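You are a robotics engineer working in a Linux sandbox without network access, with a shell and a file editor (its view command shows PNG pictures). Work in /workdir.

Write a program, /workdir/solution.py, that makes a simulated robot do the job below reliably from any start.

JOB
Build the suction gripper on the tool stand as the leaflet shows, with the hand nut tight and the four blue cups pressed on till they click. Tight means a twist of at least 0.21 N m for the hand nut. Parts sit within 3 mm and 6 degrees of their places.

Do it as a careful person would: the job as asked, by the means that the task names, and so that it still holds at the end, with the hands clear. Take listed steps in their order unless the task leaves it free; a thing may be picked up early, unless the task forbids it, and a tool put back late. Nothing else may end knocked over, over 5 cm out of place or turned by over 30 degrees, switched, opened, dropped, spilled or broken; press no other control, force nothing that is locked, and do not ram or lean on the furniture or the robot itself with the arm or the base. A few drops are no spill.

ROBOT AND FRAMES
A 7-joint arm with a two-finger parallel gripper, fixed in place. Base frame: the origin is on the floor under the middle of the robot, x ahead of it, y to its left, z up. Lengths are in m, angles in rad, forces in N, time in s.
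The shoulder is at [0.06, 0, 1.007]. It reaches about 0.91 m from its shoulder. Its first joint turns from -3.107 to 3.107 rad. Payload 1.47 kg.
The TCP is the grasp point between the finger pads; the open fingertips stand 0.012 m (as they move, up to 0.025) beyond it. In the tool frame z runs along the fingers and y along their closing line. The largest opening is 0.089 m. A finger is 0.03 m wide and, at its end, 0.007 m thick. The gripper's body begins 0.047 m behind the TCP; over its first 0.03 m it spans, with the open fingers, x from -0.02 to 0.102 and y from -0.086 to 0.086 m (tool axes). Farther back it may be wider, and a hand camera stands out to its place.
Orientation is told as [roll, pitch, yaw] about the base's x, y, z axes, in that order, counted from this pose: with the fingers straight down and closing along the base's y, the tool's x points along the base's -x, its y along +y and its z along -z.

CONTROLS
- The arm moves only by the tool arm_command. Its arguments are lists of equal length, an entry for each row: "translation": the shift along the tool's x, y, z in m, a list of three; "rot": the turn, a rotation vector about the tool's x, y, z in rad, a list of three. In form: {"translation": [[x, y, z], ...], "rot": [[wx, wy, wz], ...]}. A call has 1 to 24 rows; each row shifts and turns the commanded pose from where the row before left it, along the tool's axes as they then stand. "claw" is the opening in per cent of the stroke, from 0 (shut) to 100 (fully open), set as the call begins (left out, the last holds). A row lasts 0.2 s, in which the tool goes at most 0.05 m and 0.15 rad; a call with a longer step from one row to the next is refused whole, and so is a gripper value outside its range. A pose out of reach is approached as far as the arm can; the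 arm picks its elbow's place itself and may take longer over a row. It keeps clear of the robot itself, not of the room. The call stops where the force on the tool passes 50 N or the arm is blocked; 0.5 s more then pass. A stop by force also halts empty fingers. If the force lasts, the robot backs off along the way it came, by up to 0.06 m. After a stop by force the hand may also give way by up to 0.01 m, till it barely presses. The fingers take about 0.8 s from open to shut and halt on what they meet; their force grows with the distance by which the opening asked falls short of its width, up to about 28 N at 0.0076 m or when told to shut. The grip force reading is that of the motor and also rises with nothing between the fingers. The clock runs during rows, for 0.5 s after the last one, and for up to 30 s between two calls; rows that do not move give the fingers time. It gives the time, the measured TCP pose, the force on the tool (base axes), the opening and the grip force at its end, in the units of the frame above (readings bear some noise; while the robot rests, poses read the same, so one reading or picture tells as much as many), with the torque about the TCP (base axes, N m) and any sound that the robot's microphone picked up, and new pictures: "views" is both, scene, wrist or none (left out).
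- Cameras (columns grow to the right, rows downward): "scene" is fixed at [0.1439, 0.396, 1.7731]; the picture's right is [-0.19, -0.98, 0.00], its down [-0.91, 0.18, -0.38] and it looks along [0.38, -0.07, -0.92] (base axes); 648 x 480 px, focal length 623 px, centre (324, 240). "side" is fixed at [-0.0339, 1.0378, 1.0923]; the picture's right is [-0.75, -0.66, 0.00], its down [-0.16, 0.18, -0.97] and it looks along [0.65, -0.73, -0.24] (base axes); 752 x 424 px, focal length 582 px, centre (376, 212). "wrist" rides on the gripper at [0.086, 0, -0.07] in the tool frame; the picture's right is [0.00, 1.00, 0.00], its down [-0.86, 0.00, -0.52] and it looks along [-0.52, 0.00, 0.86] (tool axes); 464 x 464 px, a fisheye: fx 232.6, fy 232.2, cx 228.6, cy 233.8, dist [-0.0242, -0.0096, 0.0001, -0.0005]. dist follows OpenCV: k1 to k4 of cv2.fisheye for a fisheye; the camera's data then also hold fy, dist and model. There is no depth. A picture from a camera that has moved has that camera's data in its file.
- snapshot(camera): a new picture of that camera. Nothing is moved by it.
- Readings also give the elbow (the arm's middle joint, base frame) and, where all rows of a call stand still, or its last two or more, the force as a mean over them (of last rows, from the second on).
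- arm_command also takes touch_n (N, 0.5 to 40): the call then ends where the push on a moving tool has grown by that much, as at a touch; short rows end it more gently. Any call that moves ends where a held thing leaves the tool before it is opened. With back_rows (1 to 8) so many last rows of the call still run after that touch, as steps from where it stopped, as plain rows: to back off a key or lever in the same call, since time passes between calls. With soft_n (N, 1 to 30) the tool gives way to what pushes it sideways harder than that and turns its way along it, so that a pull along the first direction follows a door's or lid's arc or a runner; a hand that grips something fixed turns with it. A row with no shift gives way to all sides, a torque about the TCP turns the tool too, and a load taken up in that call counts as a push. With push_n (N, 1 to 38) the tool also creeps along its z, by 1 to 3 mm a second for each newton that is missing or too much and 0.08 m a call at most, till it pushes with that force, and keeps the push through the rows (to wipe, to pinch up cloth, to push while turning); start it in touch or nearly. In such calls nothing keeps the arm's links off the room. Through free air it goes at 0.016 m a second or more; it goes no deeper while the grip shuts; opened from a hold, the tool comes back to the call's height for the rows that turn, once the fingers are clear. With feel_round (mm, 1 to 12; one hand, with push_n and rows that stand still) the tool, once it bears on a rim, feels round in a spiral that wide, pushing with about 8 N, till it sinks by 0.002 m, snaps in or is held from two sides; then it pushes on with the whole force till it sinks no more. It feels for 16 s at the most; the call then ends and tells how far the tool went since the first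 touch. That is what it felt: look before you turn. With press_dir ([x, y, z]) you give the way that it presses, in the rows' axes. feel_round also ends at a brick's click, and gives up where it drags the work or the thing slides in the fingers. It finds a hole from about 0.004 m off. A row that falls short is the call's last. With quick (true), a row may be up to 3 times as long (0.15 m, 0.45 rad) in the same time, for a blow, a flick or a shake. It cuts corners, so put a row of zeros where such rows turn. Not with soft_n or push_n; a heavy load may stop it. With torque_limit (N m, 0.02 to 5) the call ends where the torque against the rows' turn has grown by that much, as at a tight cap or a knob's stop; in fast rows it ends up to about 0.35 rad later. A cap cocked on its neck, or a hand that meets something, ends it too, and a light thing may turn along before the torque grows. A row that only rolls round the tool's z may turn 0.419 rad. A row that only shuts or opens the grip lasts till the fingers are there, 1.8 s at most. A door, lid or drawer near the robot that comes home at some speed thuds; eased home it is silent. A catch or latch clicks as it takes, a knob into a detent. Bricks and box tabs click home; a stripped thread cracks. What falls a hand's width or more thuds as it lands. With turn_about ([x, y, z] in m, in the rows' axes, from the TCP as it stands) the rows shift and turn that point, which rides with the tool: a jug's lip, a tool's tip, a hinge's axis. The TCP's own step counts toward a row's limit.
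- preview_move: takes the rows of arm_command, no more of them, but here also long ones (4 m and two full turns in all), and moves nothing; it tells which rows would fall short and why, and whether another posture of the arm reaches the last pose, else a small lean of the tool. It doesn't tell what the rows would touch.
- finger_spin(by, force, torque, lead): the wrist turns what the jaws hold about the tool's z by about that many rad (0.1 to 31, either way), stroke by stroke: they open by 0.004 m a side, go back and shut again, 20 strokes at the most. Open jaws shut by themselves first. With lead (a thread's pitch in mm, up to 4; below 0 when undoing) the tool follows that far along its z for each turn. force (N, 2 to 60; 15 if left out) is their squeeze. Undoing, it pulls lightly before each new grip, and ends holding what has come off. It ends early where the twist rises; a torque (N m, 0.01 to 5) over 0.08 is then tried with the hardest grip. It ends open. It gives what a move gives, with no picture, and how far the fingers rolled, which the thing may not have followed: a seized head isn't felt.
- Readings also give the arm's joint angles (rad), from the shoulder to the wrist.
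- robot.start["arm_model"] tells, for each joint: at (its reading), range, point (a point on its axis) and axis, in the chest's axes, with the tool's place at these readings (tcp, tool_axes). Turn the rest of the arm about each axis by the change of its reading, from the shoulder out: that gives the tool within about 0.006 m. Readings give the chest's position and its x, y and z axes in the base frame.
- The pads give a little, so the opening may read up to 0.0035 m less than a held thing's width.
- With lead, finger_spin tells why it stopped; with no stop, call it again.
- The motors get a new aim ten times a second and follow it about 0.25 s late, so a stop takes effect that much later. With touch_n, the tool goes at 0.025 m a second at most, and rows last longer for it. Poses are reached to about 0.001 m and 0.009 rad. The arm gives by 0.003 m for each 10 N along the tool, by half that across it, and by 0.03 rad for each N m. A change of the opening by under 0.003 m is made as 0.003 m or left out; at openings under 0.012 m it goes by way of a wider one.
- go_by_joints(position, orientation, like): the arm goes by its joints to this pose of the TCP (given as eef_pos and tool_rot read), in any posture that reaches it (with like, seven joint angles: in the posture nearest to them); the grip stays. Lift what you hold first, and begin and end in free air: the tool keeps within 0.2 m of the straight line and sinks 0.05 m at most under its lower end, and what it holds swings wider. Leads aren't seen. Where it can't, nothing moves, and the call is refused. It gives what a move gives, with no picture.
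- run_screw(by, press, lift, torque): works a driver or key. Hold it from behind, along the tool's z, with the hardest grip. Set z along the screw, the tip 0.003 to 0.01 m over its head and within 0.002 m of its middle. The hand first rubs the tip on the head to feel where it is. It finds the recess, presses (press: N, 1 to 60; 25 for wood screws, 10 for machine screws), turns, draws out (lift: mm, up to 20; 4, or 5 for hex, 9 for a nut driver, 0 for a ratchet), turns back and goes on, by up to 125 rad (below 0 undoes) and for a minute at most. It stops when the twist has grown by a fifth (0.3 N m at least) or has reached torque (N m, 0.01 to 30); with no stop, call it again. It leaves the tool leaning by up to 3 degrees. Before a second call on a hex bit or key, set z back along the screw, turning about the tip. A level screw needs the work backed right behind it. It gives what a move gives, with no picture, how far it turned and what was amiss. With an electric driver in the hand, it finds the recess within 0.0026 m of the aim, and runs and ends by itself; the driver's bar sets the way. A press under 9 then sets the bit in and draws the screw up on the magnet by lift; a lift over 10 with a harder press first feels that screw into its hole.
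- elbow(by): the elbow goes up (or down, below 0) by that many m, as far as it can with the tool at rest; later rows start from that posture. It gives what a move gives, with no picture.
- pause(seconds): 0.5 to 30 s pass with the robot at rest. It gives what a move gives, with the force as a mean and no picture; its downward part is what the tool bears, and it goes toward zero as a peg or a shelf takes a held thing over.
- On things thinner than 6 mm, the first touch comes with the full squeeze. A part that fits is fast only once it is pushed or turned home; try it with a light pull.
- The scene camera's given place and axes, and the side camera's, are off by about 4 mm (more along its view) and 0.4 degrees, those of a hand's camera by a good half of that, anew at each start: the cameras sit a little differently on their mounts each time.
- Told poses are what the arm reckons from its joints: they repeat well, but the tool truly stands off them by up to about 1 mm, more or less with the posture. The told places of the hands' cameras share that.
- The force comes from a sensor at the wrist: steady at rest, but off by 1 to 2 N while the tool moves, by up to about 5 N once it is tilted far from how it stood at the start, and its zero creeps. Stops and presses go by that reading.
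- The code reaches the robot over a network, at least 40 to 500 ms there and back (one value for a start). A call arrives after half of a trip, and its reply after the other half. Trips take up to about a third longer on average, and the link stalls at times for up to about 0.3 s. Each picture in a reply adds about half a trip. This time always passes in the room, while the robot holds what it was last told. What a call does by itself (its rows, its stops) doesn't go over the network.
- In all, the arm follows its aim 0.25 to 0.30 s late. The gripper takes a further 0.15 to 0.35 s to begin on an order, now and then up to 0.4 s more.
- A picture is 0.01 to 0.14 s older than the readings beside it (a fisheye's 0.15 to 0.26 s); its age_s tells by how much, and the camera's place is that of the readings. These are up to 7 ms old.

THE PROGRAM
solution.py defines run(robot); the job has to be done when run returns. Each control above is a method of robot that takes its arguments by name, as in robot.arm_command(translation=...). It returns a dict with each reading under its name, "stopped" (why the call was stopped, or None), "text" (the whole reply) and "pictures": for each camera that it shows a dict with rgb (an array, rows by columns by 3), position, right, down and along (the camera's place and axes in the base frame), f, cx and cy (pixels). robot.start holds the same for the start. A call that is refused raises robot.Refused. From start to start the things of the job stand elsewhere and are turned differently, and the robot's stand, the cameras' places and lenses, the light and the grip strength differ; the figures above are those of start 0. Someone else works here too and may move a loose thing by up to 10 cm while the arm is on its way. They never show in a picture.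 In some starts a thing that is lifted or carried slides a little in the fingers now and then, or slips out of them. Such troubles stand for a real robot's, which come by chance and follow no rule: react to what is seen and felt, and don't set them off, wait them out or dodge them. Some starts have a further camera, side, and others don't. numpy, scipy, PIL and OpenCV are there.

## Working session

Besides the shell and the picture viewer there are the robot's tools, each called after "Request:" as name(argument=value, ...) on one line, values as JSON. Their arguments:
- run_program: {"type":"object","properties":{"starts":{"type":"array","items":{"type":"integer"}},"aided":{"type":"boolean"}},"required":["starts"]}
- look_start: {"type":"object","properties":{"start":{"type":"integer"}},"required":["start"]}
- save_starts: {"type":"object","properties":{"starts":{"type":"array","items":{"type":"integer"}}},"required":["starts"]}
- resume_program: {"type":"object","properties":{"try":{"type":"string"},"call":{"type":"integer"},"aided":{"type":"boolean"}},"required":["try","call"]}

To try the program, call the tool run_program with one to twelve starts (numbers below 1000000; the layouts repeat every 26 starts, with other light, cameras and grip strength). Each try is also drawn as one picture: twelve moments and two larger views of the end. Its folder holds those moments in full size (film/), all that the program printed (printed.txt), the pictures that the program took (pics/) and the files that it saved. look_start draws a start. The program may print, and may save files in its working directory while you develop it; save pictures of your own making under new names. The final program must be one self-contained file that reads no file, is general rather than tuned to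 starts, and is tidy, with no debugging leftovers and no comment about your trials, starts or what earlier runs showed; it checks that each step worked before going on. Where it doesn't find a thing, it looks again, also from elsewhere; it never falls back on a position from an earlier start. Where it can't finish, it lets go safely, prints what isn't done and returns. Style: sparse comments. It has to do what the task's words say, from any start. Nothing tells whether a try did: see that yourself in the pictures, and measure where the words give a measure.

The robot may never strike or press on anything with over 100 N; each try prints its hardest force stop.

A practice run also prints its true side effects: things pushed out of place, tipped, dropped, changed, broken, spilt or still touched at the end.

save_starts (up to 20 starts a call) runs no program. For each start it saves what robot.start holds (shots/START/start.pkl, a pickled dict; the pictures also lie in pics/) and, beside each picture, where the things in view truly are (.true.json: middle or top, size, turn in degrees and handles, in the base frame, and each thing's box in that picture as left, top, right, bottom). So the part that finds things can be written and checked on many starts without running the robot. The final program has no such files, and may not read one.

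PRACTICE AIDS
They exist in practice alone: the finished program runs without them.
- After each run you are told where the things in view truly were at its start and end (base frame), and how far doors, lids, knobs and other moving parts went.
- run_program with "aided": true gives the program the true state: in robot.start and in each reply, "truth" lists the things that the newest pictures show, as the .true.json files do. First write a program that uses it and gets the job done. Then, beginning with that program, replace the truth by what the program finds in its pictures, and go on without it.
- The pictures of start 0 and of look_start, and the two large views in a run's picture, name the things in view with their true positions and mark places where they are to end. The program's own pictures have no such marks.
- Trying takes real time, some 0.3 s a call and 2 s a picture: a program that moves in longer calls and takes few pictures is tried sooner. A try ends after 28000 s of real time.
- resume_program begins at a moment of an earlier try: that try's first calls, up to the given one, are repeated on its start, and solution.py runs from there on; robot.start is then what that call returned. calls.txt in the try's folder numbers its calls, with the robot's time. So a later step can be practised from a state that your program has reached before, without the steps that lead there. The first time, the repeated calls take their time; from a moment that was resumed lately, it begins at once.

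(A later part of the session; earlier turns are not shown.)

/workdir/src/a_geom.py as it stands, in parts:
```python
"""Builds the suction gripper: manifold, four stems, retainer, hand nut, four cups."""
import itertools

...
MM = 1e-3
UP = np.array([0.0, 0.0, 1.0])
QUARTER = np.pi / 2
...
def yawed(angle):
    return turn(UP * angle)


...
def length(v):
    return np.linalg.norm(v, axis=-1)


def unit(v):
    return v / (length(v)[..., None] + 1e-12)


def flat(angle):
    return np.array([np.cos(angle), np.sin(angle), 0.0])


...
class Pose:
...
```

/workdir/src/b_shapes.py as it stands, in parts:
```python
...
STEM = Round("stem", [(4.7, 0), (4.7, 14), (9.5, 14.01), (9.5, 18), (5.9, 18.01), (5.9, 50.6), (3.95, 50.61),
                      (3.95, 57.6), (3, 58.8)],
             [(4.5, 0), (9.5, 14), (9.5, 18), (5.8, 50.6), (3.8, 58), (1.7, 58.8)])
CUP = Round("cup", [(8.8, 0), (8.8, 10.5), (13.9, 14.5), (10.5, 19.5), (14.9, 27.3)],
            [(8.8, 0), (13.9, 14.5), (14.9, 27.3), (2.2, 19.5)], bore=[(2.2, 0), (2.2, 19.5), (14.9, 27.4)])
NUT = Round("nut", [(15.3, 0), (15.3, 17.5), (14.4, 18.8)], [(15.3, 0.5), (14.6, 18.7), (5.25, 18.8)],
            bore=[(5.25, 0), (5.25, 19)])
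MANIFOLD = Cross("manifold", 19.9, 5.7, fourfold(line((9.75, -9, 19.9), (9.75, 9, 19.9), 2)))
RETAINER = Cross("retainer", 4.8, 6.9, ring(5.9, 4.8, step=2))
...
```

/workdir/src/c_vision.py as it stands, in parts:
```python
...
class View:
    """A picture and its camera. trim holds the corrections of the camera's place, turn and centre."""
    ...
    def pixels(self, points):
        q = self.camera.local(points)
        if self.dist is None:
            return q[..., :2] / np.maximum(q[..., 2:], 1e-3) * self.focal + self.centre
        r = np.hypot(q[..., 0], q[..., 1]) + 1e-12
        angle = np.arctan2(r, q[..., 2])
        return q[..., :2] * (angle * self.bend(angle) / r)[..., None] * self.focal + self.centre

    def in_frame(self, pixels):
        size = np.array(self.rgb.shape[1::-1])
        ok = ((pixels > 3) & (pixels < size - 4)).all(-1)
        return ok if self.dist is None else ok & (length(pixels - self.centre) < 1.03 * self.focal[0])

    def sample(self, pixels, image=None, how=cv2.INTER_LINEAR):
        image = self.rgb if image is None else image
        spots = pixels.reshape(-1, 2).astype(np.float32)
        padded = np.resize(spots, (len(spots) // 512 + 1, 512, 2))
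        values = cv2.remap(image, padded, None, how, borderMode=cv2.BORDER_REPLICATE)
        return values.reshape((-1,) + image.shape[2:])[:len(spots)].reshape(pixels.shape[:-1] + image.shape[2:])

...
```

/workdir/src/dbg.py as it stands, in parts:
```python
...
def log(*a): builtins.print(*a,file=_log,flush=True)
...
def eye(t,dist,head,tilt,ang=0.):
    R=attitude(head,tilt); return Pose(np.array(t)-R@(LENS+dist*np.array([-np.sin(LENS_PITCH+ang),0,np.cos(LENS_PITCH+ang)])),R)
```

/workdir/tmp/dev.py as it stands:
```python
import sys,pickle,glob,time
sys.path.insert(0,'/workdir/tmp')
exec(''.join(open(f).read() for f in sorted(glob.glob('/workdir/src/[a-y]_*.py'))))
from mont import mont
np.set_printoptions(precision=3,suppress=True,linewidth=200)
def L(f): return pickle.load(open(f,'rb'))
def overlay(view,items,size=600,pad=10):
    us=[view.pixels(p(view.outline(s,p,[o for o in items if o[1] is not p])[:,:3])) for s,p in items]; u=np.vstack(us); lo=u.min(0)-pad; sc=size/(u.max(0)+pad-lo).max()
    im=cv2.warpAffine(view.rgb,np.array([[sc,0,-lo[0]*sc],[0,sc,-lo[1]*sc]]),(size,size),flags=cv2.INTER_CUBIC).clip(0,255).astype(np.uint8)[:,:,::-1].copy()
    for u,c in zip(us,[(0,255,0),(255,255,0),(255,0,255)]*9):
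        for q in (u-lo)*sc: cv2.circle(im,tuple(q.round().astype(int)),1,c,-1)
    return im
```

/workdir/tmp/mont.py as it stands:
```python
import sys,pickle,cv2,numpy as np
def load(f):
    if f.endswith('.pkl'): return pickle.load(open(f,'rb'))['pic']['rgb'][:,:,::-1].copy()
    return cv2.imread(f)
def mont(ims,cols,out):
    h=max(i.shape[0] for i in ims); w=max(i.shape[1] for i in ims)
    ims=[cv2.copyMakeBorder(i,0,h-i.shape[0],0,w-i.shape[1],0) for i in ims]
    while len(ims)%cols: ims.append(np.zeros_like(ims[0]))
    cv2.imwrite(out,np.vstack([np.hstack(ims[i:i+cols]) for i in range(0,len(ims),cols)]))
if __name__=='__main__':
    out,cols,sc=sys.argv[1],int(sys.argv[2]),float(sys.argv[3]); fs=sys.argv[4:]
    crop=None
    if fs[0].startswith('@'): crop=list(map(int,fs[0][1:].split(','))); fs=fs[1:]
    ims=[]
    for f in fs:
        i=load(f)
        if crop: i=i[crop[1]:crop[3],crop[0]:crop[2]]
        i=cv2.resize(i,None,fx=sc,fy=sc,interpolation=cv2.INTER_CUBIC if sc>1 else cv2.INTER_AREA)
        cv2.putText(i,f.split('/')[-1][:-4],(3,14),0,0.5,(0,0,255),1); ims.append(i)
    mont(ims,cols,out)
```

View /workdir/tmp/a.png

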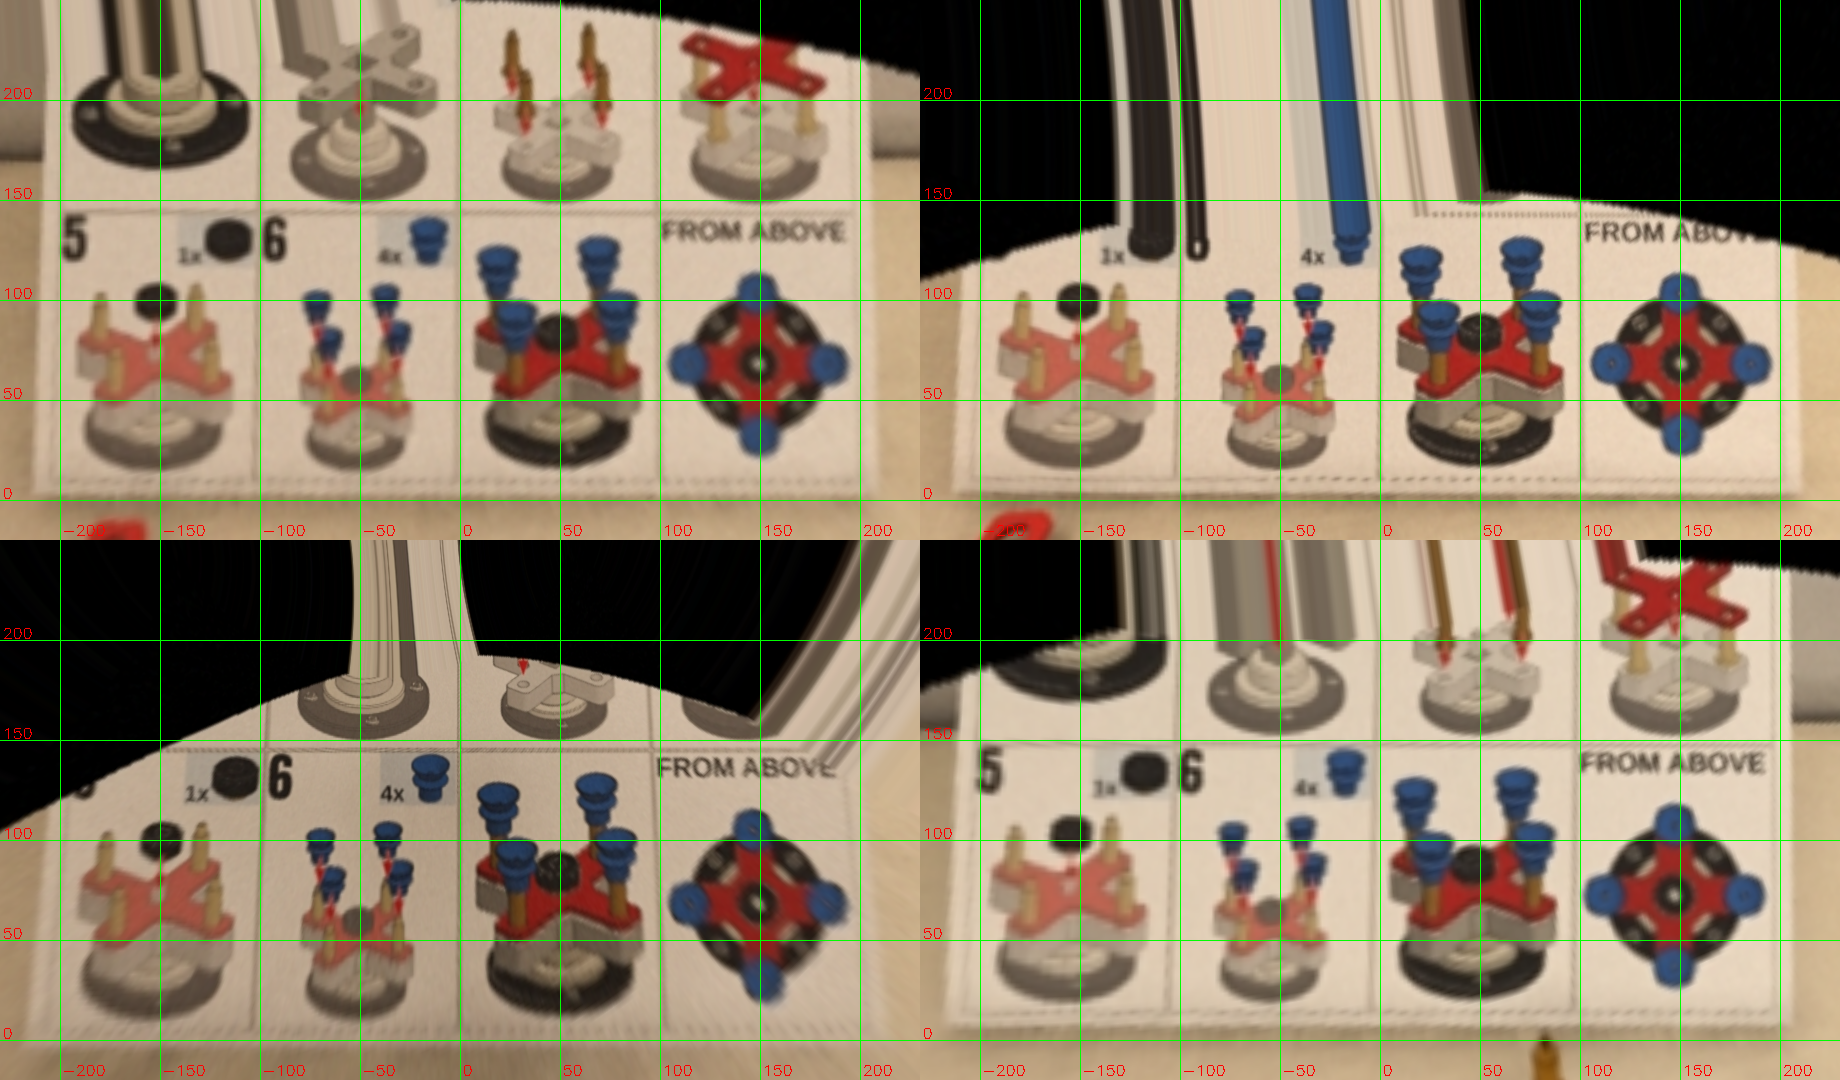

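View /workdir/tmp/b.png

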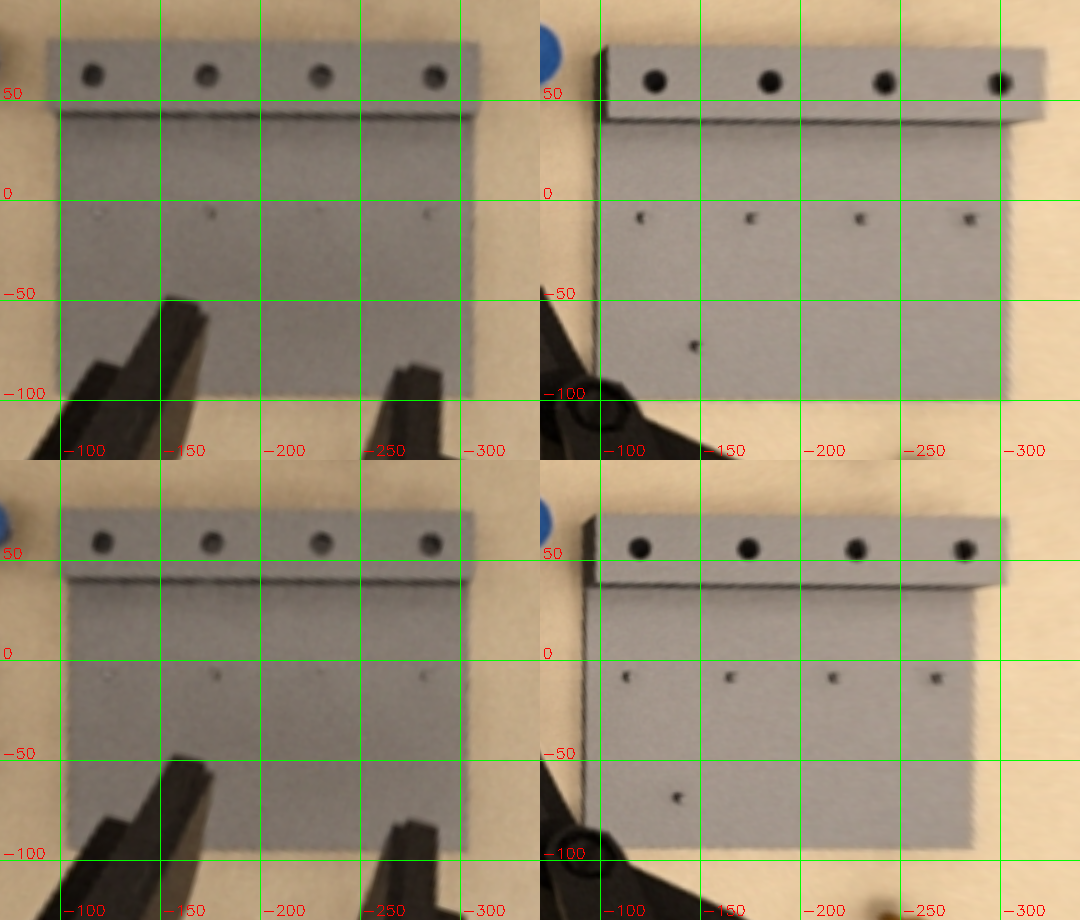

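```bash
cd /workdir; cat >> tmp/dev.py <<'E'
SH={'manifold':MANIFOLD,'retainer':RETAINER,'stem':STEM,'cup':CUP,'nut':NUT}
def tthings(ts):
    out=[]
    for t in ts:
        sh=SH.get(t['name'].split()[-1])
        if sh: out.append((sh,Pose([*t['centre'][:2],t['foot_top_z'][0]],yawed(np.radians(t['yaw']))),t))
    return out
E
python3 - <<'E'
import sys; sys.path.insert(0,'tmp')
from dev import *
S={}
for d in sorted(glob.glob('runs/01[23]_*')):
    th=tthings(L(d+'/things.pkl')); ret=[p for s,p,t in th if s is RETAINER][0]; st=np.array([ret.p[0]-.1,ret.p[1]-.17,.74]); tabs=[]
    for f in sorted(glob.glob(d+'/v*.pkl')):
        v=View(L(f)['pic']); lg=np.log(cv2.GaussianBlur(v.rgb,(0,0),.7)+6)
        ft=np.dstack([lg[...,1],lg[...,0]-lg[...,1],lg[...,2]-lg[...,1]])
        g=np.mgrid[.3:.75:.01,-.45:.6:.01].reshape(2,-1).T; u=v.pixels(np.c_[g,np.full(len(g),.74)]); u=u[v.in_frame(u)&(u[:,1]<255)]
        tab=np.median(v.sample(u,ft),0); tabs.append(tab)
        def add(n,P):
            u=v.pixels(np.array(P)); u=u[v.in_frame(u)&((u[:,1]<250)|((abs(u[:,0]-229)>110)&(u[:,1]<330)))]
            if len(u): S.setdefault(n,[]).append(v.sample(u,ft)-tab)
        add('table',np.c_[g,np.full(len(g),.74)][::40])
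        for s,p,t in th:
            if t['tilt']>5: continue
            if s is STEM: add('stem',p(np.outer([.016,.025,.035],UP)))
            elif s is CUP: add('cup',p(np.outer([.014,.02],UP)))
            elif s is NUT: add('nut',p([[0.009,0,.018],[-.009,0,.018]]))
            else: add(s.name,p([flat(k*QUARTER)*.028+UP*s.height for k in range(4)]))
        add('tray',st+[[-.05,-.25,.005],[.02,-.2,.005]]); add('base',st+[flat(k*QUARTER)*.042+UP*.006 for k in range(4)])
    tabs=np.array(tabs); print(d[-3:],np.median(tabs,0),'spread',np.ptp(tabs,axis=0))
for n,x in S.items():
    x=np.vstack(x); print(n,len(x)); print(np.percentile(x,[3,10,50,90,97],axis=0).T.round(2))
E
```

```text
104 [ 5.011  0.166 -0.258] spread [0.23  0.015 0.022]
105 [ 5.105  0.155 -0.239] spread [0.24  0.032 0.032]
106 [ 5.175  0.115 -0.22 ] spread [0.301 0.034 0.041]
107 [ 5.129  0.123 -0.256] spread [0.244 0.018 0.041]
108 [ 5.118  0.034 -0.22 ] spread [0.25  0.03  0.043]
109 [ 5.091  0.107 -0.202] spread [0.199 0.021 0.022]
110 [ 4.977  0.135 -0.25 ] spread [0.326 0.02  0.03 ]
111 [ 5.125  0.12  -0.242] spread [0.391 0.049 0.027]
112 [ 5.216  0.129 -0.212] spread [0.335 0.027 0.025]
113 [ 5.167  0.135 -0.238] spread [0.293 0.023 0.023]
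114 [ 4.959  0.178 -0.267] spread [0.199 0.017 0.036]
115 [ 5.104  0.149 -0.242] spread [0.263 0.031 0.046]
116 [ 5.098  0.11  -0.195] spread [0.25  0.022 0.021]
117 [ 5.161  0.102 -0.196] spread [0.218 0.025 0.029]
118 [ 5.106  0.133 -0.252] spread [1.034 0.748 0.042]
119 [ 5.084  0.166 -0.259] spread [0.316 0.021 0.036]
120 [ 5.065  0.136 -0.241] spread [0.23  0.021 0.041]
121 [ 5.178  0.141 -0.229] spread [0.164 0.032 0.035]
122 [ 5.103  0.125 -0.213] spread [0.223 0.011 0.024]
123 [ 5.007  0.11  -0.194] spread [0.148 0.018 0.029]
124 [ 4.963  0.13  -0.213] spread [0.468 0.04  0.035]
125 [ 5.064  0.141 -0.227] spread [0.246 0.016 0.038]
126 [ 5.251  0.042 -0.24 ] spread [0.232 0.019 0.04 ]
127 [ 5.082  0.119 -0.238] spread [0.243 0.022 0.018]
table 12977
[[-1.23 -0.54  0.    0.15  0.22]
 [-0.09 -0.07 -0.    0.03  0.25]
 [-0.25 -0.04  0.    0.15  0.18]]
manifold 507
[[-0.52 -0.46 -0.09  0.35  0.42]
 [-0.11 -0.09 -0.05 -0.01  0.  ]
 [ 0.05  0.07  0.12  0.18  0.2 ]]
retainer 779
[[-1.49 -1.43 -1.3  -1.17 -1.02]
 [ 1.08  1.18  1.31  1.45  1.51]
 [-0.06 -0.03  0.02  0.06  0.08]]
stem 1837
[[-1.11 -1.02 -0.76 -0.59 -0.41]
 [ 0.21  0.25  0.31  0.36  0.39]
 [-1.52 -1.37 -1.1  -0.82 -0.69]]
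cup 1068
[[-1.53 -1.29 -0.89 -0.64 -0.53]
 [-0.94 -0.83 -0.68 -0.52 -0.45]
 [ 0.58  0.62  0.7   0.78  0.84]]
nut 315
[[-1.83 -1.53 -1.17 -0.71 -0.56]
 [-0.07 -0.06 -0.03  0.02  0.05]
 [-0.03  0.03  0.13  0.17  0.18]]
tray 278
[[-0.9  -0.55 -0.27 -0.11 -0.07]
 [-0.13 -0.09 -0.08 -0.06 -0.05]
 [ 0.14  0.15  0.17  0.19  0.27]]
base 802
[[-2.   -1.88 -1.5  -0.84 -0.36]
 [-0.07 -0.05 -0.02  0.04  0.07]
 [-0.07 -0.    0.12  0.16  0.18]]
```

```bash
cd /workdir; cat > src/b_shapes.py <<'E'
# ---------------------------------------------------------------- shapes (tables in mm, origin at the bottom centre)
# A shape has edges (rows of a point and its tangent), convex pieces for its silhouette and a cloud for clearance.

def ring(r, z, centre=(0, 0), step=1.6, start=0.0, span=2 * np.pi):
    n = max(3, int(min(r * span / step, 80)))
    a = start + (np.arange(n) + 0.5) * span / n
    points = np.column_stack([centre[0] + r * np.cos(a), centre[1] + r * np.sin(a), np.full(n, z)])
    return np.hstack([points * MM, np.column_stack([-np.sin(a), np.cos(a), np.zeros(n)])])


def line(a, b, step=2.5):
    a, b = np.array(a, float), np.array(b, float)
    n = max(2, int(length(b - a) / step))
    points = a + (b - a) * (np.arange(n)[:, None] + 0.5) / n
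    return np.hstack([points * MM, np.tile(unit(b - a), (n, 1))])


def fourfold(edges):
    turns = [yawed(k * QUARTER).T for k in range(4)]
    return np.vstack([np.hstack([edges[:, :3] @ R, edges[:, 3:] @ R]) for R in turns])


def lattice(*axes):
    return np.stack(np.meshgrid(*axes, indexing="ij"), -1).reshape(-1, len(axes))


class Round:
    """A turned part. outer and bore list (radius, height)."""

    def __init__(self, name, colour, outer, rings, bore=((-1, 0), (-1, 100)), extra=(), walls=None):
        self.name, self.colour = name, colour
        self.outer, self.bore = np.array(outer, float), np.array(bore, float)
        self.radius, self.height = self.outer.max(0) * MM
        self.middle = UP * self.height / 2
        self.fixed = np.vstack([ring(r, z) for r, z in rings] + list(extra))
        bands = [(a, b) for a, b in zip(outer, outer[1:]) if b[1] - a[1] > 1]
        self.walls = walls or [(a, b) for a, b in bands if b[1] - a[1] > 3]
        self.pieces = np.array([np.vstack([ring(r, z, step=r * 0.39)[:, :3] for r, z in band]) for band in bands])
        heights = np.union1d(np.arange(0, self.height / MM, 4), self.outer[:, 1])
        self.cloud = np.vstack([ring(np.interp(z, *self.outer.T[::-1]), z, step=4)[:, :3] for z in heights])

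    def inside(self, points, margin=0.3):
        r, z = np.hypot(points[..., 0], points[..., 1]) / MM, points[..., 2] / MM
        return ((r < np.interp(z, *self.outer.T[::-1]) - margin) & (r > np.interp(z, *self.bore.T[::-1]) + margin)
                & (z > margin) & (z < self.height / MM - margin))

    def edges(self, eye):
        rows = [self.fixed]
        away, bearing = np.hypot(eye[0], eye[1]) / MM + 1e-9, np.arctan2(eye[1], eye[0])
        for (r0, z0), (r1, z1) in self.walls:
            grazing = (r0 + (r1 - r0) * (eye[2] / MM - z0) / (z1 - z0)) / away
            if abs(grazing) < 0.95:
                for side in (-1, 1):
                    out = flat(bearing + side * np.arccos(grazing))
                    rows.append(line(out * r0 + UP * z0, out * r1 + UP * z1, 1.6))
        return np.vstack(rows)


class Cross:
    """A four-armed plate with a hole near the end of each arm."""

    def __init__(self, name, colour, height, hole, centre_edges):
        self.name, self.colour, self.hole = name, colour, hole
        self.radius, self.height = 64 * MM, height * MM
        self.middle = UP * self.height / 2
        rims = [np.vstack([line((22, 13, z), (57, 13, z)), line((22, -13, z), (57, -13, z)),
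                           line((63, -7, z), (63, 7, z)), line((20.5, 14, z), (14, 20.5, z)),
                           ring(6, z, (57, 7), 2.5, 0, QUARTER), ring(6, z, (57, -7), 2.5, -QUARTER, QUARTER)])
                for z in (height, 0)]
        self.fixed = np.vstack([fourfold(np.vstack([*rims, ring(hole, height, (50, 0), 2)])), centre_edges])
        bar = lattice([-62, 0, 62], [-13, 13], [0, height]) * MM
        self.pieces = np.array([bar, bar[:, [1, 0, 2]]])
        bar = lattice(np.arange(-63, 64, 4.5), np.arange(-13, 14, 6.5), [0, height]) * MM
        self.cloud = np.vstack([bar, bar[:, [1, 0, 2]]])

    def inside(self, points, margin=0.3):
        xy, z = np.abs(points[..., :2]) / MM, points[..., 2] / MM
        along, across = xy.max(-1), xy.min(-1)
        arm = np.hypot(np.maximum(along - 57, 0), np.maximum(across - 7, 0)) < 6 - margin
        solid = (arm | (along + across < 34.5 - margin)) & (np.hypot(along - 50, across) > self.hole + margin)
        return solid & (np.hypot(along, across) > 6 + margin) & (z > margin) & (z < self.height / MM - margin)

    def edges(self, eye):
        return self.fixed


class Boxes:
    """A union of boxes, each given as x, y and z ranges."""

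    def __init__(self, name, colour, boxes, spacing=None):
        self.name, self.colour = name, colour
        spans = np.array(boxes, float).reshape(-1, 3, 2) * MM
        self.centres, self.halves = spans.mean(2), np.ptp(spans, axis=2) / 2
        self.middle = (spans[:, :, 0].min(0) + spans[:, :, 1].max(0)) / 2
        self.radius = length(spans[:, :, 1].max(0) - self.middle)
        self.pieces = self.centres[:, None] + self.halves[:, None] * lattice(*[[-1, 0, 1]] * 3)
        if spacing:
            self.cloud = np.vstack([lattice(*[np.linspace(*s, int(np.ptp(s) / MM / spacing) + 2) for s in box[:2]],
                                            box[2, 1:]) for box in spans])

    def distance(self, points):
        nearest = np.inf
        for centre, half in zip(self.centres, self.halves):
            gap = np.abs(points - centre) - half
            nearest = np.minimum(nearest, length(np.maximum(gap, 0)) + np.minimum(gap.max(-1), 0))
        return nearest

    def inside(self, points, margin=0.3):
        return self.distance(points) < -margin * MM


class Leaflet:
    """A sheet that leans back on a prop. Its origin is the middle of its lower edge, x points away from the reader."""
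    name, colour = "leaflet", "any"
    middle, radius = np.array([0.1, 0.0, 0.13]), 0.27

    def __init__(self):
        self.blue = self.on_sheet([(19, 116), (68, 121), (28, 90), (79, 94), (149, 107), (149, 33), (114, 69),
                                   (184, 69), (-16, 132), (-72, 99), (-38, 102), (-65, 80), (-31, 84)])
        self.red = self.on_sheet([(149, 87), (149, 52), (131, 69), (167, 69), (48, 68), (-152, 65), (147, 218)])
        self.blank = self.on_sheet([(120, 100), (180, 100), (120, 35), (180, 35), (-100, 70), (-5, 60), (45, 125)])
        strips = [self.on_sheet(lattice([u, u + 42], np.linspace(0, 297, 8))) for u in range(-210, 210, 42)]
        self.pieces = np.array(strips)
        prop = lattice(np.arange(12, 200, 12), [-210, 210], np.arange(0, 265, 12))
        self.cloud = np.vstack([self.on_sheet(lattice(np.arange(-210, 211, 12), np.arange(0, 301, 12))),
                                prop[prop[:, 2] < 1.97 * prop[:, 0]] * MM])

    @staticmethod
    def on_sheet(spots):
        return np.array(spots) @ np.array([[0, -1, 0], [np.sin(0.47), 0, np.cos(0.47)]]) * MM


def tip_reach(width):
    """How far the fingertips stand beyond the TCP at this opening."""
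    return np.sqrt(0.055 ** 2 - (width / 2 - 0.0089) ** 2) - 0.030


@functools.lru_cache(maxsize=None)
def hand_shape(width):
    w, tip = width / 2 / MM, tip_reach(width) / MM
    boxes = [(-45, 45, -58, 58, -290, -80), (20, 104, -22, 22, -115, -50), (-21, 21, -56, 56, -80, -46),
             (-18, 18, -w - 47, w + 47, -90, tip - 61)]
    for side in (-1, 1):
        for half, thick, lo, hi in ((15.5, 7, 19, 0), (16, 12, 42, 18), (18, 17, 56, 41), (18, 29, 66, 51)):
            boxes.append((-half, half, *sorted((side * w, side * (w + thick))), tip - lo, tip - hi))
    return Boxes("hand", "dark", boxes)


STEM = Round("stem", "brass",
             [(4.7, 0), (4.7, 14), (9.5, 14.01), (9.5, 18), (5.9, 18.01), (5.9, 50.6), (3.95, 50.61), (3.95, 57.6),
              (3, 58.8)],
             [(4.5, 0), (9.5, 14), (9.5, 18), (5.8, 50.6), (3.8, 58), (1.7, 58.8)])
CUP = Round("cup", "blue", [(8.8, 0), (8.8, 10.5), (13.9, 14.5), (10.5, 19.5), (14.9, 27.3)],
            [(8.8, 0), (13.9, 14.5), (14.9, 27.3), (2.2, 19.5)], bore=[(2.2, 0), (2.2, 19.5), (14.9, 27.4)])
NUT = Round("nut", "dark", [(15.3, 0), (15.3, 17.5), (14.4, 18.8)], [(15.3, 0.5), (14.6, 18.7), (5.25, 18.8)],
            bore=[(5.25, 0), (5.25, 19)])
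MANIFOLD = Cross("manifold", "grey", 19.9, 5.7, fourfold(line((9.75, -9, 19.9), (9.75, 9, 19.9), 2)))
RETAINER = Cross("retainer", "red", 4.8, 6.9, ring(5.9, 4.8, step=2))
STAND = Round("stand", "dark",
              [(50, 0), (50, 6), (31.4, 6.01), (31.4, 14.5), (20, 14.51), (20, 26), (22.5, 28), (22.5, 31),
               (19.6, 34), (9.5, 34.01), (9.5, 52), (4.8, 52.01), (4.8, 76), (4.2, 77)],
              [(50, 0), (50, 6), (31.35, 14.5), (4.2, 76.5)], walls=[((4.8, 55), (4.8, 74))],
              extra=[fourfold(ring(5.6, 8.8, (29.1, 29.1), 2.5))])
TRAY = Boxes("tray", "grey", [(-87, 87, -104, 104, 0, 5), (51, 87, -104, 104, 0, 19)], spacing=6)
POST = Boxes("post", "grey", [(-30, 30, -30, 30, 0, 4), (-14, 14, -14, 14, 0, 16), (-4, 4, -4, 4, 0, 26)], spacing=5)
LEAFLET = Leaflet()

TABLE = 0.74
SEAT, STUD_TOP, POST_TOP = 34.6 * MM, 77 * MM, 16 * MM
SPIGOT, COLLAR, SOCKET, HOLE_CIRCLE = 14.4 * MM, 4.2 * MM, 8 * MM, 50 * MM


E
sed -i 's/^import itertools/import functools/' src/a_geom.py
python3 tmp/mont.py tmp/a.png 3 4 @0,80,160,200 runs/007_start0/v0{11,14,17}.pkl
```

```text
(no output)
```

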